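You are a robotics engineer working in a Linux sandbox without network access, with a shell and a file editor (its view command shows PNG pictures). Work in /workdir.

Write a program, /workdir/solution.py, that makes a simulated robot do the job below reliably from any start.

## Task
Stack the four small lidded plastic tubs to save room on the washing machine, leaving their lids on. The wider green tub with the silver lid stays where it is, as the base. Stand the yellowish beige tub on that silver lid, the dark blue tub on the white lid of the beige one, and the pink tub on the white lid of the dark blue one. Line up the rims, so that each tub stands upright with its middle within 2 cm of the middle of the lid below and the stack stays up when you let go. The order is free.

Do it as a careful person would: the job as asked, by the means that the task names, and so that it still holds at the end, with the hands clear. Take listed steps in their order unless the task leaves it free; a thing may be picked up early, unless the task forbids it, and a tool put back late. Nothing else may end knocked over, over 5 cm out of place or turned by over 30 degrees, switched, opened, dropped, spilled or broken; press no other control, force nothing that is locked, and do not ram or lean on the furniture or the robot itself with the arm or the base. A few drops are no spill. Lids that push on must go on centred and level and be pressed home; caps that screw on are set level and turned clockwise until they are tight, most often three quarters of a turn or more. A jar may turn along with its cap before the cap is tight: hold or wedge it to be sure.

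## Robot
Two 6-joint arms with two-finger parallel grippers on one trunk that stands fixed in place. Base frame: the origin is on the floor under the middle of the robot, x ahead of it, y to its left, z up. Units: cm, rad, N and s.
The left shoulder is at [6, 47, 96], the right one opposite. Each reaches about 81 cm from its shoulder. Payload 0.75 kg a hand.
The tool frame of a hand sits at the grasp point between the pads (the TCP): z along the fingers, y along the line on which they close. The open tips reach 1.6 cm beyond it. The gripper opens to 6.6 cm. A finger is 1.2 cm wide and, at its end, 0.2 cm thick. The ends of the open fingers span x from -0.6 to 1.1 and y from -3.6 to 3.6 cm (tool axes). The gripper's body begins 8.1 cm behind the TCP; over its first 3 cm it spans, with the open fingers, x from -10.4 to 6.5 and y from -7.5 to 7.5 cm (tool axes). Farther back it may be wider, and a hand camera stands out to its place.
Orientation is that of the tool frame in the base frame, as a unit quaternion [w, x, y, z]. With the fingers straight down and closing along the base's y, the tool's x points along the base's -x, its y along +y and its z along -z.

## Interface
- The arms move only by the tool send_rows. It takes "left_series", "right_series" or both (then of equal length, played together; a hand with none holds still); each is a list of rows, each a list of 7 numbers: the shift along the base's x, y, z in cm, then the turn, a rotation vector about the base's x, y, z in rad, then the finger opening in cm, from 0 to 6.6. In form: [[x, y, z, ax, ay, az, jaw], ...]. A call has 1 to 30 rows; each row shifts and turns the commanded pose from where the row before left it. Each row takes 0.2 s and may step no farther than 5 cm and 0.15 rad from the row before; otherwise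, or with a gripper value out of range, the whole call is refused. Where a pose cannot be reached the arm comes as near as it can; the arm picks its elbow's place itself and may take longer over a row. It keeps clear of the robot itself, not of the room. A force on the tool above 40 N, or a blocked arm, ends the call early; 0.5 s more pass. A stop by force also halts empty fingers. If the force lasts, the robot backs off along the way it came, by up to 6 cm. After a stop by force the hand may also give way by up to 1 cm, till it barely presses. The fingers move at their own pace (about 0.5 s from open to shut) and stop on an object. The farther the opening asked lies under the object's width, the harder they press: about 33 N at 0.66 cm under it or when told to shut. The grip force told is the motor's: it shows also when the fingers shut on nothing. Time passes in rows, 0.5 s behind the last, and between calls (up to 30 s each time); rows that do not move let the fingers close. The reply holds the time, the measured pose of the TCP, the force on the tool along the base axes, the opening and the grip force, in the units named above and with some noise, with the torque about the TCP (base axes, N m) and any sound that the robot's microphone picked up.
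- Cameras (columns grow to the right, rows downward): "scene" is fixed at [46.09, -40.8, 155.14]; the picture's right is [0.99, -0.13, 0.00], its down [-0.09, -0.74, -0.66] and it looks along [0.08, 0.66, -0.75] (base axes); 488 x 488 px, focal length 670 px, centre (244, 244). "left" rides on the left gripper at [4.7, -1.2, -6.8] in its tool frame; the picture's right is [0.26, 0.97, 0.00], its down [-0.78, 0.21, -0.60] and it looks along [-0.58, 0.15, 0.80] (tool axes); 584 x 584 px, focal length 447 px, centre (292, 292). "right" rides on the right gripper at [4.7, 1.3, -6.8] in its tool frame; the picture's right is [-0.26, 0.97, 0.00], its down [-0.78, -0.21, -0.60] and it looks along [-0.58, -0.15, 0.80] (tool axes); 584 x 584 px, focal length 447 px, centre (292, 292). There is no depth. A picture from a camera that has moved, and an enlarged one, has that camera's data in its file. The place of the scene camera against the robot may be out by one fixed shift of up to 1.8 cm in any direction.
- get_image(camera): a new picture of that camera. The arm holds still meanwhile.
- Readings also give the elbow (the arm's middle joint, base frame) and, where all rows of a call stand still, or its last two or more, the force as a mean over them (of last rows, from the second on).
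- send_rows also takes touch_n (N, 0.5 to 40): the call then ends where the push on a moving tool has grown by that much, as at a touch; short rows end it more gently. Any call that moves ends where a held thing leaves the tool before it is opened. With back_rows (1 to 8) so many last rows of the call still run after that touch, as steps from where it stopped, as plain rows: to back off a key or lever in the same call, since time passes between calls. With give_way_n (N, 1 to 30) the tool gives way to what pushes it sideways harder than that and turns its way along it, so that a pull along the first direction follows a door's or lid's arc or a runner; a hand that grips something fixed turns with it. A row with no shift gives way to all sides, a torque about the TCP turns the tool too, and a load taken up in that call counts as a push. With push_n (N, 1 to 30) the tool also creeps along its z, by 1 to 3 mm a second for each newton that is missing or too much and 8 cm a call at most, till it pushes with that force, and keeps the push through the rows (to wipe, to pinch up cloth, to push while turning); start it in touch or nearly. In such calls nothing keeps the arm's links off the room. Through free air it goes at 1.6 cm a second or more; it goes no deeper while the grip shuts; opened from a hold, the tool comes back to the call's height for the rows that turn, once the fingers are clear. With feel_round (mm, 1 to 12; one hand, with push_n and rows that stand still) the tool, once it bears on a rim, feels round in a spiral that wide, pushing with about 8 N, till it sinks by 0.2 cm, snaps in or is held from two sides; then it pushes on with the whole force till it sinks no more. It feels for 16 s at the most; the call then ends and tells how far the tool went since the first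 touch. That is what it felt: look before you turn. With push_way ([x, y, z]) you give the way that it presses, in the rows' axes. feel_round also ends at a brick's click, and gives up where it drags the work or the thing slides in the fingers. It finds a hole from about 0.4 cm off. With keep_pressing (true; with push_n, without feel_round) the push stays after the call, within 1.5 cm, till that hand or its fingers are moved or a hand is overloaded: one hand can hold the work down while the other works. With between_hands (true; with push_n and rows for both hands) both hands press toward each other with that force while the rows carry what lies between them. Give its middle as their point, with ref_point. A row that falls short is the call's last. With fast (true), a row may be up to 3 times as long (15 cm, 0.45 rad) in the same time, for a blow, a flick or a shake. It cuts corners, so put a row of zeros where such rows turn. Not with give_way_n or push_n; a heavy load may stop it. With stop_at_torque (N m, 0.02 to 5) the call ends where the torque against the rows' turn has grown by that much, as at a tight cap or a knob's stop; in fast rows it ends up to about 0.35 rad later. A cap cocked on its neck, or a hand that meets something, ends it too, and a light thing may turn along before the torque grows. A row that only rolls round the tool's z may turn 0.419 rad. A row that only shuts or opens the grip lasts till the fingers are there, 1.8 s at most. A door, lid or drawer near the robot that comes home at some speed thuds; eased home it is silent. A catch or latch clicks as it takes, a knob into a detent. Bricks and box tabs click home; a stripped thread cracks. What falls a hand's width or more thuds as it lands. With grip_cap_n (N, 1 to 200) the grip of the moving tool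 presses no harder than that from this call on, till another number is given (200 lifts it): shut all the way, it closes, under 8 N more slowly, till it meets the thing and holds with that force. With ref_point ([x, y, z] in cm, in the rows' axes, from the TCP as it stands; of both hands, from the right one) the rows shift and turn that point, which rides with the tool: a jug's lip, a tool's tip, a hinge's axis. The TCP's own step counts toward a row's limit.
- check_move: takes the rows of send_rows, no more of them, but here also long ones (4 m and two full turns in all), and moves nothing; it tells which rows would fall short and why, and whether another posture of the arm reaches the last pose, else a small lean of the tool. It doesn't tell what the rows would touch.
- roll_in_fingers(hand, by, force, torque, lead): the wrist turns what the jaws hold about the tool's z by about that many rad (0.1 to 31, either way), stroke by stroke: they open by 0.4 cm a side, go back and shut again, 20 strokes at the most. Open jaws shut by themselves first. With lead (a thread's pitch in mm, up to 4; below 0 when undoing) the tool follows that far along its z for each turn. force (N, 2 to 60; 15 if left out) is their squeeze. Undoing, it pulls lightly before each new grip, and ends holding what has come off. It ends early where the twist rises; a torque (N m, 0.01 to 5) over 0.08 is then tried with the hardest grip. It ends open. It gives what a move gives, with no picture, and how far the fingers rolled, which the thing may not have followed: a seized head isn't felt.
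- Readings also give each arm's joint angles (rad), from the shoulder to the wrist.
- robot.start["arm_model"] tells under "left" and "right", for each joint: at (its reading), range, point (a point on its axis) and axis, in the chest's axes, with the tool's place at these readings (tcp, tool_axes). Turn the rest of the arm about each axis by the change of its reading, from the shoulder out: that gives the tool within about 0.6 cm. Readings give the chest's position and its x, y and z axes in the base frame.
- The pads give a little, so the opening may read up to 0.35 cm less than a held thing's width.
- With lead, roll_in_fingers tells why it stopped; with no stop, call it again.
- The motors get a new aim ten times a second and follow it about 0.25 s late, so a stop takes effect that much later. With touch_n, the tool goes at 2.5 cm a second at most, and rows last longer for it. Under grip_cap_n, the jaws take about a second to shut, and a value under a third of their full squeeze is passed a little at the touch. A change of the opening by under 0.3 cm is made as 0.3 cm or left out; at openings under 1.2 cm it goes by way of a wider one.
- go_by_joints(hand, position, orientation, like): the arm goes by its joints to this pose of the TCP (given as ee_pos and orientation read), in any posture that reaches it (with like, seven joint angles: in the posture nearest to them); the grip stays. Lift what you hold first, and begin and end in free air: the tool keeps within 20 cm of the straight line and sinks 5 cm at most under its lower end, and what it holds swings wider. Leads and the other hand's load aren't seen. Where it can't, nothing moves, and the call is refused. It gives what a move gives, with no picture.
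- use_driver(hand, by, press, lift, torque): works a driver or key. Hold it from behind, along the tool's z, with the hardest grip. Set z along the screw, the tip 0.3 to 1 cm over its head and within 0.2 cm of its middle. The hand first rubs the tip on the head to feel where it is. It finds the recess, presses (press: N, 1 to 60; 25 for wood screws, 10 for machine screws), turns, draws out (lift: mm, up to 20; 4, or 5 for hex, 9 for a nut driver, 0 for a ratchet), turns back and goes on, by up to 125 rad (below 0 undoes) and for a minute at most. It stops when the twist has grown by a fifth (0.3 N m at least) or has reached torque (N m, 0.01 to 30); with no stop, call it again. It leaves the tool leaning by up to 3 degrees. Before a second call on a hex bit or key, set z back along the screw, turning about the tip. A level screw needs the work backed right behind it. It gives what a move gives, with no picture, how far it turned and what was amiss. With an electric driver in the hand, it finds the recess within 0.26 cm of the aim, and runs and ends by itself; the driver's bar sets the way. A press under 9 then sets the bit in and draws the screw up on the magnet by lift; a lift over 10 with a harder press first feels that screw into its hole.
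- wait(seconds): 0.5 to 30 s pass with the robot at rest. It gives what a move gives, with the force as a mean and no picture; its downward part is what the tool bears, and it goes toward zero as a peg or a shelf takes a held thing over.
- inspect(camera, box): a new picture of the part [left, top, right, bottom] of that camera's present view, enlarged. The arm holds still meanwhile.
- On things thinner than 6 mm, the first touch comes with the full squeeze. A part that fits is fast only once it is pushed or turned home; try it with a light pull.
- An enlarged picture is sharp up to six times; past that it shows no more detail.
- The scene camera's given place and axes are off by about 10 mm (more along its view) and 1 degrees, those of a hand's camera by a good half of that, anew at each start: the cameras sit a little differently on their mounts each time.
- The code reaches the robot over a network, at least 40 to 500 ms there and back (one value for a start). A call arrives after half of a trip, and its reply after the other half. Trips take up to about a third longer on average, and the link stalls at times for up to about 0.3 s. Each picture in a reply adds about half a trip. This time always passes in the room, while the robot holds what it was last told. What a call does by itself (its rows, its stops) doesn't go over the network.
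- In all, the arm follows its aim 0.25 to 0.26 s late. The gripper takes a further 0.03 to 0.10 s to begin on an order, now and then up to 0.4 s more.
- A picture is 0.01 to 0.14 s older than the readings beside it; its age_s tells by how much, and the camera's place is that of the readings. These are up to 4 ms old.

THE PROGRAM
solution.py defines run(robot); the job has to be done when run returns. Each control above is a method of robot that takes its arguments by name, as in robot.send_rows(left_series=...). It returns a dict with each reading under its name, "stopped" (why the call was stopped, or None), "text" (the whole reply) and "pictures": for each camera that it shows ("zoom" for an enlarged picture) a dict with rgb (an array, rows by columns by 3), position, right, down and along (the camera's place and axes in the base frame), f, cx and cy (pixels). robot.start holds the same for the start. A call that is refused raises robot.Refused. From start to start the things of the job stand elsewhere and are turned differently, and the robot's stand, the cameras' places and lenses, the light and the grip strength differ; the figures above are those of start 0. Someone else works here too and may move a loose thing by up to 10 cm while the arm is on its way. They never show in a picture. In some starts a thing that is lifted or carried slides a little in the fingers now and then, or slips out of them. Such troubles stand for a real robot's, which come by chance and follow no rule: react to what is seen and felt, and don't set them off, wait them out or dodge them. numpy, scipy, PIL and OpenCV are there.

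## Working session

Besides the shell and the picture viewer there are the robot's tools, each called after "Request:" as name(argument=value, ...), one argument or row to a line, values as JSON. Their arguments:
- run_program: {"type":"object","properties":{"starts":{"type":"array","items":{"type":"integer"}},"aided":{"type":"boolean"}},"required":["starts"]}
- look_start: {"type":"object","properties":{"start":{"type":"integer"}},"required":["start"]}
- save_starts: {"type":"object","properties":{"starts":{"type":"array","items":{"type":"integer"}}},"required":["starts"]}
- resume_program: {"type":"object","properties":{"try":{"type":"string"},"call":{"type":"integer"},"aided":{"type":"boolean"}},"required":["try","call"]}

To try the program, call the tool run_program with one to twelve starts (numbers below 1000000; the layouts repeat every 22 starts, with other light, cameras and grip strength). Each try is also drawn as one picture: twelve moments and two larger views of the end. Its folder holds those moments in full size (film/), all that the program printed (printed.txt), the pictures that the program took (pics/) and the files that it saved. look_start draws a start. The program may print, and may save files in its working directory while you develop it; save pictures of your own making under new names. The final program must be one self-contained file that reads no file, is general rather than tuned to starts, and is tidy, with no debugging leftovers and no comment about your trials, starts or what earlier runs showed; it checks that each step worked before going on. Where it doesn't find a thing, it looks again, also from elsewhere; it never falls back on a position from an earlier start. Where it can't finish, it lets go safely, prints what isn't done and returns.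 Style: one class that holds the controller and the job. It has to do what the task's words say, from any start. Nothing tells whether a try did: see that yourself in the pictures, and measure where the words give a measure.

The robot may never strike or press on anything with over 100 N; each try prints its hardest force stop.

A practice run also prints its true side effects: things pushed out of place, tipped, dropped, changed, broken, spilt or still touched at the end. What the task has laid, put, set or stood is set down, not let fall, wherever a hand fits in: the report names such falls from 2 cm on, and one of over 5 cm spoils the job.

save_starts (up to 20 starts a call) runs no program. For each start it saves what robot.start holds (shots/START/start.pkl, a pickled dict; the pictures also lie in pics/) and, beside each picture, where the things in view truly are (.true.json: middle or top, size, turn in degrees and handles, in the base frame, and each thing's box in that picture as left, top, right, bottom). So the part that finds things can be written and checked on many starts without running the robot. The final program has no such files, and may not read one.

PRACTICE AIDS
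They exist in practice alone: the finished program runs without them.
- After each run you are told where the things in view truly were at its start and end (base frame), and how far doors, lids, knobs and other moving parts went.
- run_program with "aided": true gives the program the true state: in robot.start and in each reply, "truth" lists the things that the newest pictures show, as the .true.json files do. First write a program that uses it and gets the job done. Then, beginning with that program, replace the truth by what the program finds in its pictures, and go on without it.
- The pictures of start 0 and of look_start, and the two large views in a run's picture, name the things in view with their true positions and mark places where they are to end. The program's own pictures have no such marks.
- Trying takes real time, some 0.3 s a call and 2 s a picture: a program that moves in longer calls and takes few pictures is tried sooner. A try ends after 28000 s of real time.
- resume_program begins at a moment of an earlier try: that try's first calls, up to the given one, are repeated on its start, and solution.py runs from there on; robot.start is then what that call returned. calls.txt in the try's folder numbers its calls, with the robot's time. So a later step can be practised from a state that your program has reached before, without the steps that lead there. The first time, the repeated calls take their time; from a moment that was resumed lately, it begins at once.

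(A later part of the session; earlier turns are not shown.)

Request:
run_program(
  starts=[110,116,117,119,120,121,125,127,128,129,130,131],
  aided=true,
)

```text
start 110: the program ran to its end; ended at 312 s after 178 calls; force stops 0; side effects: none; picture: runs/016_start110/film.png
truly, at the start (base frame, cm): body butter jar middle [62.3, -10.0, 87.5], turned 90.0 degrees; clay mask lid middle [64.3, 3.0, 89.8], turned 90.0 degrees; night cream jar middle [62.3, 16.0, 87.0], turned 90.0 degrees; body butter lid middle [62.3, -10.0, 90.8], turned 90.0 degrees; sugar scrub jar middle [52.3, -2.0, 87.0], turned 90.0 degrees; night cream lid middle [62.3, 16.0, 89.8], turned 90.0 degrees; sugar scrub lid middle [52.3, -2.0, 89.8], turned 90.0 degrees; washing machine soap drawer middle [45.3, 13.6, 77.0], slid to 0.0 (shut 0.0, open 20.0); tumble dryer start button middle [35.0, 32.5, 76.0], slid to -0.0 (shut 0.0, open 0.2); clay mask jar middle [64.3, 3.0, 87.0], turned 90.0 degrees; tumble dryer power button middle [35.0, 43.0, 76.0], slid to -0.0 (shut 0.0, open 0.2); tap spout middle [76.5, -70.0, 113.0], turned to 0.0 degrees (shut 0.0, open 60.0); dosing cup middle [51.9, -23.0, 88.5], turned 90.0 degrees
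truly, at the end (base frame, cm): body butter jar middle [64.7, 3.3, 93.0], turned 111.0 degrees; clay mask lid middle [64.3, 3.0, 89.8], turned 90.0 degrees; night cream jar middle [64.4, 3.4, 99.0], turned 83.0 degrees; body butter lid middle [64.7, 3.3, 96.3], turned 111.0 degrees; sugar scrub jar middle [64.5, 3.7, 104.4], turned 101.0 degrees; night cream lid middle [64.4, 3.4, 101.7], turned 83.0 degrees; dosing cup middle [51.9, -23.0, 88.5], turned 90.0 degrees; sugar scrub lid middle [64.5, 3.7, 107.2], turned 101.0 degrees; washing machine soap drawer middle [45.3, 13.6, 77.0], slid to 0.0 (shut 0.0, open 20.0); clay mask jar middle [64.3, 3.0, 87.0], turned 90.0 degrees; jug of liquid wash middle [71.9, -23.0, 91.5], turned -90.0 degrees; glass cleaner spray trigger middle [80.6, 20.7, 107.5], turned to -0.0 degrees (shut 0.0, open 20.0); glass cleaner spray middle [80.6, 17.0, 98.5], turned -90.0 degrees; limescale remover spray trigger middle [80.6, 4.7, 107.5], turned to -0.0 degrees (shut 0.0, open 20.0)
truly, parts that move: washing machine soap drawer slides from 0 (shut) to 200 (open) mm: 0 at the start, 0 to 0 on the way, 0 at the end; tumble dryer start button slides from 0 (shut) to 2 (open) mm: -0 at the start, -0 to -0 on the way, -0 at the end; tumble dryer power button slides from 0 (shut) to 2 (open) mm: -0 at the start, -0 to -0 on the way, -0 at the end; tap spout turns from 0 (shut) to 60 (open) degrees: 0 at the start, 0 to 0 on the way, 0 at the end; washing machine program dial turns from 0 (shut) to 315 (open) degrees: -0 at the start, -0 to -0 on the way, -0 at the end; glass cleaner spray trigger turns from 0 (shut) to 20 (open) degrees: -0 at the start, -0 to -0 on the way, -0 at the end; limescale remover spray trigger turns from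 0 (shut) to 20 (open) degrees: -0 at the start, -0 to -0 on the way, -0 at the end; washing machine power button slides from 0 (shut) to 2 (open) mm: -0 at the start, -0 to -0 on the way, -0 at the end
The tubs are stacked, 0.5, 0.3, 0.3 cm off the middles of the lids below.

start 116: the program ran to its end; ended at 367 s after 198 calls; force stops 0; side effects: none; picture: runs/016_start116/film.png
truly, at the start (base frame, cm): body butter jar middle [63.5, -20.0, 87.5], turned 90.0 degrees; clay mask lid middle [65.5, -7.0, 89.8], turned 90.0 degrees; night cream jar middle [63.5, 6.0, 87.0], turned 90.0 degrees; body butter lid middle [63.5, -20.0, 90.8], turned 90.0 degrees; sugar scrub jar middle [53.5, -12.0, 87.0], turned 90.0 degrees; night cream lid middle [63.5, 6.0, 89.8], turned 90.0 degrees; washing machine soap drawer middle [45.3, 3.6, 77.0], slid to 0.0 (shut 0.0, open 20.0); sugar scrub lid middle [53.5, -12.0, 89.8], turned 90.0 degrees; washing machine program dial middle [36.2, -14.5, 77.6], turned to -0.0 degrees (shut 0.0, open 315.0); tumble dryer start button middle [35.0, 22.5, 76.0], slid to -0.0 (shut 0.0, open 0.2); tumble dryer power button middle [35.0, 33.0, 76.0], slid to -0.0 (shut 0.0, open 0.2); clay mask jar middle [65.5, -7.0, 87.0], turned 90.0 degrees
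truly, at the end (base frame, cm): body butter jar middle [65.5, -7.1, 93.0], turned 98.0 degrees; clay mask lid middle [65.5, -7.0, 89.8], turned 90.0 degrees; night cream jar middle [65.3, -7.4, 99.0], turned 60.0 degrees; body butter lid middle [65.5, -7.1, 96.3], turned 98.0 degrees; sugar scrub jar middle [65.1, -7.5, 104.4], turned 87.0 degrees; night cream lid middle [65.3, -7.4, 101.7], turned 60.0 degrees; dosing cup middle [53.1, -33.0, 88.5], turned 90.0 degrees; sugar scrub lid middle [65.1, -7.5, 107.2], turned 87.0 degrees; washing machine program dial middle [36.2, -14.5, 77.6], turned to -0.0 degrees (shut 0.0, open 315.0); washing machine soap drawer middle [45.3, 3.6, 77.0], slid to 0.0 (shut 0.0, open 20.0); clay mask jar middle [65.5, -7.0, 87.0], turned 90.0 degrees; jug of liquid wash middle [73.1, -33.0, 91.5], turned -90.0 degrees; glass cleaner spray trigger middle [80.6, 10.7, 107.5], turned to -0.0 degrees (shut 0.0, open 20.0); glass cleaner spray middle [80.6, 7.0, 98.5], turned -90.0 degrees; limescale remover spray trigger middle [80.6, -5.3, 107.5], turned to -0.0 degrees (shut 0.0, open 20.0); hand-wash bowl middle [74.6, 35.0, 90.1], turned 90.0 degrees
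truly, parts that move: washing machine soap drawer slides from 0 (shut) to 200 (open) mm: 0 at the start, 0 to 0 on the way, 0 at the end; washing machine program dial turns from 0 (shut) to 315 (open) degrees: -0 at the start, -0 to -0 on the way, -0 at the end; tumble dryer start button slides from 0 (shut) to 2 (open) mm: -0 at the start, -0 to -0 on the way, -0 at the end; tumble dryer power button slides from 0 (shut) to 2 (open) mm: -0 at the start, -0 to -0 on the way, -0 at the end; glass cleaner spray trigger turns from 0 (shut) to 20 (open) degrees: -0 at the start, -0 to -0 on the way, -0 at the end; washing machine power button slides from 0 (shut) to 2 (open) mm: -0 at the start, -0 to -0 on the way, -0 at the end; washing machine start button slides from 0 (shut) to 2 (open) mm: -0 at the start, -0 to -0 on the way, -0 at the end; limescale remover spray trigger turns from 0 (shut) to 20 (open) degrees: -0 at the start, -0 to -0 on the way, -0 at the end
Setback: the blue tub has slid in the fingers.
The tubs are stacked, 0.1, 0.4, 0.2 cm off the middles of the lids below.

start 117: the program ran to its end; ended at 274 s after 160 calls; force stops 0; side effects: none; picture: runs/016_start117/film.png
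truly, at the start (base frame, cm): body butter jar middle [61.1, 0.0, 87.5], turned 90.0 degrees; clay mask lid middle [63.1, 13.0, 89.8], turned 90.0 degrees; night cream jar middle [61.1, 26.0, 87.0], turned 90.0 degrees; body butter lid middle [61.1, 0.0, 90.8], turned 90.0 degrees; sugar scrub jar middle [51.1, 8.0, 87.0], turned 90.0 degrees; night cream lid middle [61.1, 26.0, 89.8], turned 90.0 degrees; sugar scrub lid middle [51.1, 8.0, 89.8], turned 90.0 degrees; washing machine soap drawer middle [45.3, 23.6, 77.0], slid to 0.0 (shut 0.0, open 20.0); tumble dryer start button middle [35.0, 42.5, 76.0], slid to -0.0 (shut 0.0, open 0.2); washing machine program dial middle [36.2, 5.5, 77.6], turned to -0.0 degrees (shut 0.0, open 315.0); clay mask jar middle [63.1, 13.0, 87.0], turned 90.0 degrees; tumble dryer power button middle [35.0, 53.0, 76.0], slid to -0.0 (shut 0.0, open 0.2)
truly, at the end (base frame, cm): body butter jar middle [63.0, 13.0, 93.0], turned 100.0 degrees; clay mask lid middle [63.1, 13.0, 89.8], turned 90.0 degrees; night cream jar middle [62.7, 12.8, 99.0], turned 82.0 degrees; body butter lid middle [63.0, 13.0, 96.3], turned 100.0 degrees; sugar scrub jar middle [62.7, 12.6, 104.4], turned 100.0 degrees; night cream lid middle [62.7, 12.8, 101.7], turned 82.0 degrees; dosing cup middle [50.7, -13.0, 88.5], turned 90.0 degrees; sugar scrub lid middle [62.7, 12.6, 107.2], turned 100.0 degrees; washing machine soap drawer middle [45.3, 23.6, 77.0], slid to 0.0 (shut 0.0, open 20.0); clay mask jar middle [63.1, 13.0, 87.0], turned 90.0 degrees; washing machine program dial middle [36.2, 5.5, 77.6], turned to -0.0 degrees (shut 0.0, open 315.0); jug of liquid wash middle [70.7, -13.0, 91.5], turned -90.0 degrees; glass cleaner spray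 trigger middle [80.6, 30.7, 107.5], turned to -0.0 degrees (shut 0.0, open 20.0)
truly, parts that move: washing machine soap drawer slides from 0 (shut) to 200 (open) mm: 0 at the start, 0 to 0 on the way, 0 at the end; tumble dryer start button slides from 0 (shut) to 2 (open) mm: -0 at the start, -0 to -0 on the way, -0 at the end; washing machine program dial turns from 0 (shut) to 315 (open) degrees: -0 at the start, -0 to -0 on the way, -0 at the end; tumble dryer power button slides from 0 (shut) to 2 (open) mm: -0 at the start, -0 to -0 on the way, -0 at the end; glass cleaner spray trigger turns from 0 (shut) to 20 (open) degrees: -0 at the start, -0 to -0 on the way, -0 at the end; washing machine start button slides from 0 (shut) to 2 (open) mm: -0 at the start, -0 to -0 on the way, -0 at the end; washing machine power button slides from 0 (shut) to 2 (open) mm: -0 at the start, -0 to -0 on the way, -0 at the end; limescale remover spray trigger turns from 0 (shut) to 20 (open) degrees: -0 at the start, -0 to -0 on the way, -0 at the end
The tubs are stacked, 0.1, 0.4, 0.2 cm off the middles of the lids below.

start 119: the program ran to its end; ended at 320 s after 180 calls; force stops 0; side effects: none; picture: runs/016_start119/film.png
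truly, at the start (base frame, cm): body butter jar middle [55.0, -5.8, 87.5], turned 90.0 degrees; clay mask lid middle [57.0, 7.2, 89.8], turned 90.0 degrees; night cream jar middle [55.0, 20.2, 87.0], turned 90.0 degrees; body butter lid middle [55.0, -5.8, 90.8], turned 90.0 degrees; sugar scrub jar middle [45.0, 2.2, 87.0], turned 90.0 degrees; night cream lid middle [55.0, 20.2, 89.8], turned 90.0 degrees; sugar scrub lid middle [45.0, 2.2, 89.8], turned 90.0 degrees; washing machine soap drawer middle [45.3, 13.6, 77.0], slid to 0.0 (shut 0.0, open 20.0); clay mask jar middle [57.0, 7.2, 87.0], turned 90.0 degrees; tumble dryer start button middle [35.0, 32.5, 76.0], slid to -0.0 (shut 0.0, open 0.2); washing machine program dial middle [36.2, -4.5, 77.6], turned to -0.0 degrees (shut 0.0, open 315.0); dosing cup middle [44.6, -18.8, 88.5], turned 90.0 degrees; tumble dryer power button middle [35.0, 43.0, 76.0], slid to -0.0 (shut 0.0, open 0.2)
truly, at the end (base frame, cm): body butter jar middle [57.2, 7.2, 93.0], turned 110.0 degrees; clay mask lid middle [57.0, 7.2, 89.8], turned 90.0 degrees; night cream jar middle [57.3, 7.4, 99.0], turned 79.0 degrees; body butter lid middle [57.2, 7.2, 96.3], turned 110.0 degrees; sugar scrub jar middle [57.3, 7.7, 104.4], turned 98.0 degrees; night cream lid middle [57.3, 7.4, 101.7], turned 79.0 degrees; dosing cup middle [44.6, -18.8, 88.5], turned 90.0 degrees; sugar scrub lid middle [57.3, 7.7, 107.2], turned 98.0 degrees; washing machine program dial middle [36.2, -4.5, 77.6], turned to -0.0 degrees (shut 0.0, open 315.0); washing machine power button middle [37.0, -20.0, 76.0], slid to -0.0 (shut 0.0, open 0.2); jug of liquid wash middle [64.6, -18.8, 91.5], turned -90.0 degrees; washing machine soap drawer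 middle [45.3, 13.6, 77.0], slid to 0.0 (shut 0.0, open 20.0); clay mask jar middle [57.0, 7.2, 87.0], turned 90.0 degrees
truly, parts that move: washing machine soap drawer slides from 0 (shut) to 200 (open) mm: 0 at the start, 0 to 0 on the way, 0 at the end; tumble dryer start button slides from 0 (shut) to 2 (open) mm: -0 at the start, -0 to -0 on the way, -0 at the end; washing machine program dial turns from 0 (shut) to 315 (open) degrees: -0 at the start, -0 to -0 on the way, -0 at the end; tumble dryer power button slides from 0 (shut) to 2 (open) mm: -0 at the start, -0 to -0 on the way, -0 at the end; tap spout turns from 0 (shut) to 60 (open) degrees: 0 at the start, 0 to 0 on the way, 0 at the end; washing machine power button slides from 0 (shut) to 2 (open) mm: -0 at the start, -0 to -0 on the way, -0 at the end; washing machine start button slides from 0 (shut) to 2 (open) mm: -0 at the start, -0 to -0 on the way, -0 at the end; limescale remover spray trigger turns from 0 (shut) to 20 (open) degrees: -0 at the start, -0 to -0 on the way, -0 at the end
Setback: the beige tub has slid in the fingers.
The tubs are stacked, 0.1, 0.3, 0.2 cm off the middles of the lids below.

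start 120: the program ran to its end; ended at 305 s after 160 calls; force stops 0; side effects: none; picture: runs/016_start120/film.png
truly, at the start (base frame, cm): body butter jar middle [55.3, -10.0, 87.5], turned 90.0 degrees; clay mask lid middle [57.3, 3.0, 89.8], turned 90.0 degrees; night cream jar middle [55.3, 16.0, 87.0], turned 90.0 degrees; body butter lid middle [55.3, -10.0, 90.8], turned 90.0 degrees; sugar scrub jar middle [45.3, -2.0, 87.0], turned 90.0 degrees; night cream lid middle [55.3, 16.0, 89.8], turned 90.0 degrees; sugar scrub lid middle [45.3, -2.0, 89.8], turned 90.0 degrees; clay mask jar middle [57.3, 3.0, 87.0], turned 90.0 degrees; washing machine soap drawer middle [50.3, 13.6, 77.0], slid to 0.0 (shut 0.0, open 20.0); washing machine program dial middle [41.2, -4.5, 77.6], turned to -0.0 degrees (shut 0.0, open 315.0); tumble dryer start button middle [40.0, 32.5, 76.0], slid to -0.0 (shut 0.0, open 0.2); tumble dryer power button middle [40.0, 43.0, 76.0], slid to -0.0 (shut 0.0, open 0.2); dosing cup middle [44.9, -23.0, 88.5], turned 90.0 degrees
truly, at the end (base frame, cm): body butter jar middle [57.4, 2.9, 93.0], turned 115.0 degrees; clay mask lid middle [57.3, 3.0, 89.8], turned 90.0 degrees; night cream jar middle [57.3, 2.7, 99.0], turned 84.0 degrees; body butter lid middle [57.4, 2.9, 96.3], turned 115.0 degrees; sugar scrub jar middle [57.5, 3.1, 104.4], turned 95.0 degrees; night cream lid middle [57.3, 2.7, 101.7], turned 84.0 degrees; dosing cup middle [44.9, -23.0, 88.5], turned 90.0 degrees; sugar scrub lid middle [57.5, 3.1, 107.2], turned 95.0 degrees; washing machine program dial middle [41.2, -4.5, 77.6], turned to -0.0 degrees (shut 0.0, open 315.0); jug of liquid wash middle [64.9, -23.0, 91.5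], turned -90.0 degrees; washing machine soap drawer middle [50.3, 13.6, 77.0], slid to 0.0 (shut 0.0, open 20.0); clay mask jar middle [57.3, 3.0, 87.0], turned 90.0 degrees
truly, parts that move: washing machine soap drawer slides from 0 (shut) to 200 (open) mm: 0 at the start, 0 to 0 on the way, 0 at the end; washing machine program dial turns from 0 (shut) to 315 (open) degrees: -0 at the start, -0 to -0 on the way, -0 at the end; tumble dryer start button slides from 0 (shut) to 2 (open) mm: -0 at the start, -0 to -0 on the way, -0 at the end; tumble dryer power button slides from 0 (shut) to 2 (open) mm: -0 at the start, -0 to -0 on the way, -0 at the end; tumble dryer program dial turns from 0 (shut) to 315 (open) degrees: -0 at the start, -0 to -0 on the way, -0 at the end; washing machine power button slides from 0 (shut) to 2 (open) mm: -0 at the start, -0 to -0 on the way, -0 at the end; washing machine start button slides from 0 (shut) to 2 (open) mm: -0 at the start, -0 to -0 on the way, -0 at the end; limescale remover spray trigger turns from 0 (shut) to 20 (open) degrees: -0 at the start, -0 to -0 on the way, -0 at the end
The tubs are stacked, 0.1, 0.2, 0.4 cm off the middles of the lids below.

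start 121: the program ran to its end; ended at 368 s after 238 calls; force stops 0; side effects: none; picture: runs/016_start121/film.png
truly, at the start (base frame, cm): body butter jar middle [60.1, -20.0, 87.5], turned 90.0 degrees; clay mask lid middle [62.1, -7.0, 89.8], turned 90.0 degrees; night cream jar middle [60.1, 6.0, 87.0], turned 90.0 degrees; body butter lid middle [60.1, -20.0, 90.8], turned 90.0 degrees; sugar scrub jar middle [50.1, -12.0, 87.0], turned 90.0 degrees; night cream lid middle [60.1, 6.0, 89.8], turned 90.0 degrees; tumble dryer start button middle [35.0, 22.5, 76.0], slid to -0.0 (shut 0.0, open 0.2); washing machine soap drawer middle [45.3, 3.6, 77.0], slid to 0.0 (shut 0.0, open 20.0); sugar scrub lid middle [50.1, -12.0, 89.8], turned 90.0 degrees; tumble dryer power button middle [35.0, 33.0, 76.0], slid to -0.0 (shut 0.0, open 0.2); washing machine program dial middle [36.2, -14.5, 77.6], turned to -0.0 degrees (shut 0.0, open 315.0); clay mask jar middle [62.1, -7.0, 87.0], turned 90.0 degrees
truly, at the end (base frame, cm): body butter jar middle [62.2, -6.9, 93.0], turned 100.0 degrees; clay mask lid middle [62.1, -6.9, 89.8], turned 89.0 degrees; night cream jar middle [61.8, -6.7, 99.0], turned 65.0 degrees; body butter lid middle [62.2, -6.9, 96.3], turned 100.0 degrees; sugar scrub jar middle [61.7, -6.2, 104.4], turned 91.0 degrees; night cream lid middle [61.8, -6.7, 101.7], turned 65.0 degrees; dosing cup middle [49.7, -33.0, 88.5], turned 90.0 degrees; sugar scrub lid middle [61.7, -6.2, 107.2], turned 91.0 degrees; washing machine program dial middle [36.2, -14.5, 77.6], turned to -0.0 degrees (shut 0.0, open 315.0); washing machine soap drawer middle [45.3, 3.6, 77.0], slid to 0.0 (shut 0.0, open 20.0); clay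 mask jar middle [62.1, -6.9, 87.0], turned 89.0 degrees; jug of liquid wash middle [69.7, -33.0, 91.5], turned -90.0 degrees; glass cleaner spray trigger middle [80.6, 10.7, 107.5], turned to -0.0 degrees (shut 0.0, open 20.0); glass cleaner spray middle [80.6, 7.0, 98.5], turned -90.0 degrees
truly, parts that move: tumble dryer start button slides from 0 (shut) to 2 (open) mm: -0 at the start, -0 to -0 on the way, -0 at the end; washing machine soap drawer slides from 0 (shut) to 200 (open) mm: 0 at the start, 0 to 0 on the way, 0 at the end; tumble dryer power button slides from 0 (shut) to 2 (open) mm: -0 at the start, -0 to -0 on the way, -0 at the end; washing machine program dial turns from 0 (shut) to 315 (open) degrees: -0 at the start, -0 to -0 on the way, -0 at the end; tumble dryer program dial turns from 0 (shut) to 315 (open) degrees: -0 at the start, -0 to -0 on the way, -0 at the end; glass cleaner spray trigger turns from 0 (shut) to 20 (open) degrees: -0 at the start, -0 to -0 on the way, -0 at the end; washing machine power button slides from 0 (shut) to 2 (open) mm: -0 at the start, -0 to -0 on the way, -0 at the end; washing machine start button slides from 0 (shut) to 2 (open) mm: -0 at the start, -0 to -0 on the way, -0 at the end
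Setback: the blue tub has slid in the fingers.
Setback: the pink tub has slid in the fingers.
The tubs are stacked, 0.1, 0.4, 0.6 cm off the middles of the lids below.

start 125: the program ran to its end; ended at 214 s after 127 calls; force stops 0; side effects: none; picture: runs/016_start125/film.png
truly, at the start (base frame, cm): body butter jar middle [60.0, -13.7, 87.5], turned 90.0 degrees; clay mask lid middle [62.0, -0.7, 89.8], turned 90.0 degrees; night cream jar middle [60.0, 12.3, 87.0], turned 90.0 degrees; body butter lid middle [60.0, -13.7, 90.8], turned 90.0 degrees; sugar scrub jar middle [50.0, -5.7, 87.0], turned 90.0 degrees; night cream lid middle [60.0, 12.3, 89.8], turned 90.0 degrees; sugar scrub lid middle [50.0, -5.7, 89.8], turned 90.0 degrees; washing machine program dial middle [41.2, 0.5, 77.6], turned to -0.0 degrees (shut 0.0, open 315.0); washing machine soap drawer middle [50.3, 18.6, 77.0], slid to 0.0 (shut 0.0, open 20.0); clay mask jar middle [62.0, -0.7, 87.0], turned 90.0 degrees; tumble dryer start button middle [40.0, 37.5, 76.0], slid to -0.0 (shut 0.0, open 0.2)
truly, at the end (base frame, cm): body butter jar middle [61.7, -0.8, 93.0], turned 98.0 degrees; clay mask lid middle [62.0, -0.7, 89.8], turned 90.0 degrees; night cream jar middle [61.7, -0.7, 99.0], turned 84.0 degrees; body butter lid middle [61.7, -0.8, 96.3], turned 98.0 degrees; sugar scrub jar middle [61.8, -0.8, 104.4], turned 85.0 degrees; night cream lid middle [61.7, -0.7, 101.7], turned 84.0 degrees; dosing cup middle [49.6, -26.7, 88.5], turned 90.0 degrees; sugar scrub lid middle [61.8, -0.8, 107.2], turned 85.0 degrees; washing machine power button middle [42.0, -15.0, 76.0], slid to -0.0 (shut 0.0, open 0.2); washing machine soap drawer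 middle [50.3, 18.6, 77.0], slid to 0.0 (shut 0.0, open 20.0); jug of liquid wash middle [69.6, -26.7, 91.5], turned -90.0 degrees; washing machine program dial middle [41.2, 0.5, 77.6], turned to -0.0 degrees (shut 0.0, open 315.0); clay mask jar middle [62.0, -0.7, 87.0], turned 90.0 degrees
truly, parts that move: washing machine program dial turns from 0 (shut) to 315 (open) degrees: -0 at the start, -0 to -0 on the way, -0 at the end; washing machine soap drawer slides from 0 (shut) to 200 (open) mm: 0 at the start, 0 to 0 on the way, 0 at the end; tumble dryer start button slides from 0 (shut) to 2 (open) mm: -0 at the start, -0 to -0 on the way, -0 at the end; tumble dryer power button slides from 0 (shut) to 2 (open) mm: -0 at the start, -0 to -0 on the way, -0 at the end; washing machine power button slides from 0 (shut) to 2 (open) mm: -0 at the start, -0 to -0 on the way, -0 at the end; washing machine start button slides from 0 (shut) to 2 (open) mm: -0 at the start, -0 to -0 on the way, -0 at the end; washer tap lever turns from 0 (shut) to 90 (open) degrees: -0 at the start, -0 to -0 on the way, -0 at the end; limescale remover spray trigger turns from 0 (shut) to 20 (open) degrees: -0 at the start, -0 to -0 on the way, -0 at the end
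The tubs are stacked, 0.3, 0.1, 0.2 cm off the middles of the lids below.

start 127: the program ran to its end; ended at 273 s after 168 calls; force stops 0; side effects: none; picture: runs/016_start127/film.png
truly, at the start (base frame, cm): body butter jar middle [55.0, -4.1, 87.5], turned 90.0 degrees; clay mask lid middle [57.0, 8.9, 89.8], turned 90.0 degrees; night cream jar middle [55.0, 21.9, 87.0], turned 90.0 degrees; body butter lid middle [55.0, -4.1, 90.8], turned 90.0 degrees; sugar scrub jar middle [45.0, 3.9, 87.0], turned 90.0 degrees; night cream lid middle [55.0, 21.9, 89.8], turned 90.0 degrees; sugar scrub lid middle [45.0, 3.9, 89.8], turned 90.0 degrees; washing machine soap drawer middle [45.3, 13.6, 77.0], slid to 0.0 (shut 0.0, open 20.0); clay mask jar middle [57.0, 8.9, 87.0], turned 90.0 degrees; tumble dryer start button middle [35.0, 32.5, 76.0], slid to -0.0 (shut 0.0, open 0.2); washing machine program dial middle [36.2, -4.5, 77.6], turned to -0.0 degrees (shut 0.0, open 315.0); dosing cup middle [44.6, -17.1, 88.5], turned 90.0 degrees; tap spout middle [76.5, -70.0, 113.0], turned to 0.0 degrees (shut 0.0, open 60.0)
truly, at the end (base frame, cm): body butter jar middle [56.9, 9.1, 93.0], turned 100.0 degrees; clay mask lid middle [57.0, 8.9, 89.8], turned 90.0 degrees; night cream jar middle [56.9, 9.0, 99.0], turned 81.0 degrees; body butter lid middle [56.9, 9.1, 96.3], turned 100.0 degrees; sugar scrub jar middle [57.0, 8.9, 104.4], turned 102.0 degrees; night cream lid middle [56.9, 9.0, 101.7], turned 81.0 degrees; dosing cup middle [44.6, -17.1, 88.5], turned 90.0 degrees; sugar scrub lid middle [57.0, 8.9, 107.2], turned 102.0 degrees; tumble dryer start button middle [35.0, 32.5, 76.0], slid to -0.0 (shut 0.0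, open 0.2); washing machine program dial middle [36.2, -4.5, 77.6], turned to -0.0 degrees (shut 0.0, open 315.0); jug of liquid wash middle [64.6, -17.1, 91.5], turned -90.0 degrees; washing machine soap drawer middle [45.3, 13.6, 77.0], slid to 0.0 (shut 0.0, open 20.0); clay mask jar middle [57.0, 8.9, 87.0], turned 90.0 degrees
truly, parts that move: washing machine soap drawer slides from 0 (shut) to 200 (open) mm: 0 at the start, 0 to 0 on the way, 0 at the end; tumble dryer start button slides from 0 (shut) to 2 (open) mm: -0 at the start, -0 to -0 on the way, -0 at the end; washing machine program dial turns from 0 (shut) to 315 (open) degrees: -0 at the start, -0 to -0 on the way, -0 at the end; tap spout turns from 0 (shut) to 60 (open) degrees: 0 at the start, 0 to 0 on the way, 0 at the end; tumble dryer power button slides from 0 (shut) to 2 (open) mm: -0 at the start, -0 to -0 on the way, -0 at the end; tumble dryer program dial turns from 0 (shut) to 315 (open) degrees: -0 at the start, -0 to -0 on the way, -0 at the end; washing machine power button slides from 0 (shut) to 2 (open) mm: -0 at the start, -0 to -0 on the way, -0 at the end; washing machine start button slides from 0 (shut) to 2 (open) mm: -0 at the start, -0 to -0 on the way, -0 at the end
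The tubs are stacked, 0.3, 0.1, 0.2 cm off the middles of the lids below.

start 128: the program ran to its end; ended at 342 s after 205 calls; force stops 0; side effects: none; picture: runs/016_start128/film.png
truly, at the start (base frame, cm): body butter jar middle [62.9, -10.0, 87.5], turned 90.0 degrees; clay mask lid middle [64.9, 3.0, 89.8], turned 90.0 degrees; night cream jar middle [62.9, 16.0, 87.0], turned 90.0 degrees; body butter lid middle [62.9, -10.0, 90.8], turned 90.0 degrees; sugar scrub jar middle [52.9, -2.0, 87.0], turned 90.0 degrees; night cream lid middle [62.9, 16.0, 89.8], turned 90.0 degrees; sugar scrub lid middle [52.9, -2.0, 89.8], turned 90.0 degrees; washing machine soap drawer middle [45.3, 13.6, 77.0], slid to 0.0 (shut 0.0, open 20.0); washing machine program dial middle [36.2, -4.5, 77.6], turned to -0.0 degrees (shut 0.0, open 315.0); tumble dryer start button middle [35.0, 32.5, 76.0], slid to -0.0 (shut 0.0, open 0.2); clay mask jar middle [64.9, 3.0, 87.0], turned 90.0 degrees; dosing cup middle [52.5, -23.0, 88.5], turned 90.0 degrees; tap spout middle [76.5, -70.0, 113.0], turned to 0.0 degrees (shut 0.0, open 60.0)
truly, at the end (base frame, cm): body butter jar middle [64.9, 3.2, 93.0], turned 113.0 degrees; clay mask lid middle [64.9, 3.0, 89.8], turned 90.0 degrees; night cream jar middle [64.5, 2.9, 99.0], turned 82.0 degrees; body butter lid middle [64.9, 3.2, 96.3], turned 113.0 degrees; sugar scrub jar middle [64.6, 3.0, 104.4], turned 100.0 degrees; night cream lid middle [64.5, 2.9, 101.7], turned 82.0 degrees; dosing cup middle [52.5, -23.0, 88.5], turned 90.0 degrees; sugar scrub lid middle [64.6, 3.0, 107.2], turned 100.0 degrees; washing machine soap drawer middle [45.3, 13.6, 77.0], slid to 0.0 (shut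 0.0, open 20.0); clay mask jar middle [64.9, 3.0, 87.0], turned 90.0 degrees; jug of liquid wash middle [72.5, -23.0, 91.5], turned -90.0 degrees; glass cleaner spray trigger middle [80.6, 20.7, 107.5], turned to -0.0 degrees (shut 0.0, open 20.0); glass cleaner spray middle [80.6, 17.0, 98.5], turned -90.0 degrees; limescale remover spray trigger middle [80.6, 4.7, 107.5], turned to -0.0 degrees (shut 0.0, open 20.0)
truly, parts that move: washing machine soap drawer slides from 0 (shut) to 200 (open) mm: 0 at the start, 0 to 0 on the way, 0 at the end; washing machine program dial turns from 0 (shut) to 315 (open) degrees: -0 at the start, -0 to -0 on the way, -0 at the end; tumble dryer start button slides from 0 (shut) to 2 (open) mm: -0 at the start, -0 to -0 on the way, -0 at the end; tap spout turns from 0 (shut) to 60 (open) degrees: 0 at the start, 0 to 0 on the way, 0 at the end; tumble dryer power button slides from 0 (shut) to 2 (open) mm: -0 at the start, -0 to -0 on the way, -0 at the end; limescale remover spray trigger turns from 0 (shut) to 20 (open) degrees: -0 at the start, -0 to -0 on the way, -0 at the end; glass cleaner spray trigger turns from 0 (shut) to 20 (open) degrees: -0 at the start, -0 to -0 on the way, -0 at the end; washing machine power button slides from 0 (shut) to 2 (open) mm: -0 at the start, -0 to -0 on the way, -0 at the end
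Setback: the beige tub has slid in the fingers.
Setback: the blue tub has slid in the fingers.
The tubs are stacked, 0.3, 0.5, 0.2 cm off the middles of the lids below.

start 129: the program ran to its end; ended at 268 s after 170 calls; force stops 0; side effects: none; picture: runs/016_start129/film.png
truly, at the start (base frame, cm): body butter jar middle [59.6, -10.0, 87.5], turned 90.0 degrees; clay mask lid middle [61.6, 3.0, 89.8], turned 90.0 degrees; night cream jar middle [59.6, 16.0, 87.0], turned 90.0 degrees; body butter lid middle [59.6, -10.0, 90.8], turned 90.0 degrees; sugar scrub jar middle [49.6, -2.0, 87.0], turned 90.0 degrees; night cream lid middle [59.6, 16.0, 89.8], turned 90.0 degrees; sugar scrub lid middle [49.6, -2.0, 89.8], turned 90.0 degrees; washing machine soap drawer middle [45.3, 13.6, 77.0], slid to 0.0 (shut 0.0, open 20.0); washing machine program dial middle [36.2, -4.5, 77.6], turned to -0.0 degrees (shut 0.0, open 315.0); tumble dryer start button middle [35.0, 32.5, 76.0], slid to -0.0 (shut 0.0, open 0.2); clay mask jar middle [61.6, 3.0, 87.0], turned 90.0 degrees; tap spout middle [76.5, -70.0, 113.0], turned to 0.0 degrees (shut 0.0, open 60.0); dosing cup middle [49.2, -23.0, 88.5], turned 90.0 degrees
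truly, at the end (base frame, cm): body butter jar middle [61.5, 2.9, 93.0], turned 112.0 degrees; clay mask lid middle [61.6, 3.0, 89.8], turned 90.0 degrees; night cream jar middle [61.4, 2.7, 99.0], turned 81.0 degrees; body butter lid middle [61.5, 2.9, 96.3], turned 112.0 degrees; sugar scrub jar middle [61.2, 2.8, 104.4], turned 99.0 degrees; night cream lid middle [61.4, 2.7, 101.7], turned 81.0 degrees; dosing cup middle [49.2, -23.0, 88.5], turned 90.0 degrees; sugar scrub lid middle [61.2, 2.8, 107.2], turned 99.0 degrees; washing machine soap drawer middle [45.3, 13.6, 77.0], slid to 0.0 (shut 0.0, open 20.0); jug of liquid wash middle [69.2, -23.0, 91.5], turned -90.0 degrees; clay mask jar middle [61.6, 3.0, 87.0], turned 90.0 degrees; glass cleaner spray trigger middle [80.6, 20.7, 107.5], turned to -0.0 degrees (shut 0.0, open 20.0)
truly, parts that move: washing machine soap drawer slides from 0 (shut) to 200 (open) mm: 0 at the start, 0 to 0 on the way, 0 at the end; washing machine program dial turns from 0 (shut) to 315 (open) degrees: -0 at the start, -0 to -0 on the way, -0 at the end; tumble dryer start button slides from 0 (shut) to 2 (open) mm: -0 at the start, -0 to -0 on the way, -0 at the end; tap spout turns from 0 (shut) to 60 (open) degrees: 0 at the start, 0 to 0 on the way, 0 at the end; tumble dryer power button slides from 0 (shut) to 2 (open) mm: -0 at the start, -0 to -0 on the way, -0 at the end; glass cleaner spray trigger turns from 0 (shut) to 20 (open) degrees: -0 at the start, -0 to -0 on the way, -0 at the end; washing machine power button slides from 0 (shut) to 2 (open) mm: -0 at the start, -0 to -0 on the way, -0 at the end; washing machine start button slides from 0 (shut) to 2 (open) mm: -0 at the start, -0 to -0 on the way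, -0 at the end
The tubs are stacked, 0.1, 0.3, 0.2 cm off the middles of the lids below.

start 130: the program ran to its end; ended at 253 s after 165 calls; force stops 0; side effects: none; picture: runs/016_start130/film.png
truly, at the start (base frame, cm): body butter jar middle [62.5, -10.0, 87.5], turned 90.0 degrees; clay mask lid middle [64.5, 3.0, 89.8], turned 90.0 degrees; night cream jar middle [62.5, 16.0, 87.0], turned 90.0 degrees; body butter lid middle [62.5, -10.0, 90.8], turned 90.0 degrees; sugar scrub jar middle [52.5, -2.0, 87.0], turned 90.0 degrees; night cream lid middle [62.5, 16.0, 89.8], turned 90.0 degrees; dosing cup middle [52.1, -23.0, 88.5], turned 90.0 degrees; sugar scrub lid middle [52.5, -2.0, 89.8], turned 90.0 degrees; washing machine program dial middle [36.2, -4.5, 77.6], turned to -0.0 degrees (shut 0.0, open 315.0); washing machine power button middle [37.0, -20.0, 76.0], slid to -0.0 (shut 0.0, open 0.2); washing machine soap drawer middle [45.3, 13.6, 77.0], slid to 0.0 (shut 0.0, open 20.0); washing machine start button middle [37.0, -30.5, 76.0], slid to -0.0 (shut 0.0, open 0.2); tumble dryer start button middle [35.0, 32.5, 76.0], slid to -0.0 (shut 0.0, open 0.2); clay mask jar middle [64.5, 3.0, 87.0], turned 90.0 degrees; jug of liquid wash middle [72.1, -23.0, 91.5], turned -90.0 degrees
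truly, at the end (base frame, cm): body butter jar middle [64.4, 3.3, 93.0], turned 109.0 degrees; clay mask lid middle [64.6, 3.0, 89.8], turned 89.0 degrees; night cream jar middle [64.7, 3.3, 99.0], turned 82.0 degrees; body butter lid middle [64.4, 3.3, 96.3], turned 109.0 degrees; sugar scrub jar middle [64.3, 3.4, 104.4], turned 101.0 degrees; night cream lid middle [64.7, 3.3, 101.7], turned 82.0 degrees; dosing cup middle [52.1, -23.0, 88.5], turned 90.0 degrees; sugar scrub lid middle [64.3, 3.4, 107.2], turned 101.0 degrees; washing machine soap drawer middle [45.3, 13.6, 77.0], slid to 0.0 (shut 0.0, open 20.0); jug of liquid wash middle [72.1, -23.0, 91.5], turned -90.0 degrees; clay mask jar middle [64.6, 3.0, 87.0], turned 89.0 degrees; glass cleaner spray trigger middle [80.6, 20.7, 107.5], turned to -0.0 degrees (shut 0.0, open 20.0); glass cleaner spray middle [80.6, 17.0, 98.5], turned -90.0 degrees; limescale remover spray trigger middle [80.6, 4.7, 107.5], turned to -0.0 degrees (shut 0.0, open 20.0)
truly, parts that move: washing machine program dial turns from 0 (shut) to 315 (open) degrees: -0 at the start, -0 to -0 on the way, -0 at the end; washing machine power button slides from 0 (shut) to 2 (open) mm: -0 at the start, -0 to -0 on the way, -0 at the end; washing machine soap drawer slides from 0 (shut) to 200 (open) mm: 0 at the start, 0 to 0 on the way, 0 at the end; washing machine start button slides from 0 (shut) to 2 (open) mm: -0 at the start, -0 to -0 on the way, -0 at the end; tumble dryer start button slides from 0 (shut) to 2 (open) mm: -0 at the start, -0 to -0 on the way, -0 at the end; tumble dryer power button slides from 0 (shut) to 2 (open) mm: -0 at the start, -0 to -0 on the way, -0 at the end; glass cleaner spray trigger turns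 from 0 (shut) to 20 (open) degrees: -0 at the start, -0 to -0 on the way, -0 at the end; limescale remover spray trigger turns from 0 (shut) to 20 (open) degrees: -0 at the start, -0 to -0 on the way, -0 at the end
The tubs are stacked, 0.4, 0.3, 0.4 cm off the middles of the lids below.

start 131: the program ran to its end; ended at 340 s after 184 calls; force stops 0; side effects: none; picture: runs/016_start131/film.png
truly, at the start (base frame, cm): body butter jar middle [62.5, -10.0, 87.5], turned 90.0 degrees; clay mask lid middle [64.5, 3.0, 89.8], turned 90.0 degrees; night cream jar middle [62.5, 16.0, 87.0], turned 90.0 degrees; body butter lid middle [62.5, -10.0, 90.8], turned 90.0 degrees; sugar scrub jar middle [52.5, -2.0, 87.0], turned 90.0 degrees; night cream lid middle [62.5, 16.0, 89.8], turned 90.0 degrees; dosing cup middle [52.1, -23.0, 88.5], turned 90.0 degrees; sugar scrub lid middle [52.5, -2.0, 89.8], turned 90.0 degrees; washing machine program dial middle [36.2, -4.5, 77.6], turned to -0.0 degrees (shut 0.0, open 315.0); washing machine power button middle [37.0, -20.0, 76.0], slid to -0.0 (shut 0.0, open 0.2); washing machine soap drawer middle [45.3, 13.6, 77.0], slid to 0.0 (shut 0.0, open 20.0); tumble dryer start button middle [35.0, 32.5, 76.0], slid to -0.0 (shut 0.0, open 0.2); washing machine start button middle [37.0, -30.5, 76.0], slid to -0.0 (shut 0.0, open 0.2); tumble dryer power button middle [35.0, 43.0, 76.0], slid to -0.0 (shut 0.0, open 0.2); clay mask jar middle [64.5, 3.0, 87.0], turned 90.0 degrees; jug of liquid wash middle [72.1, -23.0, 91.5], turned -90.0 degrees
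truly, at the end (base frame, cm): body butter jar middle [64.5, 3.2, 93.0], turned 109.0 degrees; clay mask lid middle [64.5, 3.0, 89.8], turned 90.0 degrees; night cream jar middle [64.1, 3.3, 99.0], turned 83.0 degrees; body butter lid middle [64.5, 3.2, 96.3], turned 109.0 degrees; sugar scrub jar middle [64.0, 3.6, 104.4], turned 100.0 degrees; night cream lid middle [64.1, 3.3, 101.7], turned 83.0 degrees; dosing cup middle [52.1, -23.0, 88.5], turned 90.0 degrees; sugar scrub lid middle [64.0, 3.6, 107.2], turned 100.0 degrees; washing machine soap drawer middle [45.3, 13.6, 77.0], slid to 0.0 (shut 0.0, open 20.0); washing machine program dial middle [36.2, -4.5, 77.6], turned to -0.0 degrees (shut 0.0, open 315.0); jug of liquid wash middle [72.1, -23.0, 91.5], turned -90.0 degrees; clay mask jar middle [64.5, 3.0, 87.0], turned 90.0 degrees; glass cleaner spray trigger middle [80.6, 20.7, 107.5], turned to -0.0 degrees (shut 0.0, open 20.0); glass cleaner spray middle [80.6, 17.0, 98.5], turned -90.0 degrees; limescale remover spray trigger middle [80.6, 4.7, 107.5], turned to -0.0 degrees (shut 0.0, open 20.0)
truly, parts that move: washing machine program dial turns from 0 (shut) to 315 (open) degrees: -0 at the start, -0 to -0 on the way, -0 at the end; washing machine power button slides from 0 (shut) to 2 (open) mm: -0 at the start, -0 to -0 on the way, -0 at the end; washing machine soap drawer slides from 0 (shut) to 200 (open) mm: 0 at the start, 0 to 0 on the way, 0 at the end; tumble dryer start button slides from 0 (shut) to 2 (open) mm: -0 at the start, -0 to -0 on the way, -0 at the end; washing machine start button slides from 0 (shut) to 2 (open) mm: -0 at the start, -0 to -0 on the way, -0 at the end; tumble dryer power button slides from 0 (shut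) to 2 (open) mm: -0 at the start, -0 to -0 on the way, -0 at the end; glass cleaner spray trigger turns from 0 (shut) to 20 (open) degrees: -0 at the start, -0 to -0 on the way, -0 at the end; limescale remover spray trigger turns from 0 (shut) to 20 (open) degrees: -0 at the start, -0 to -0 on the way, -0 at the end
The tubs are stacked, 0.3, 0.4, 0.3 cm off the middles of the lids below.
```

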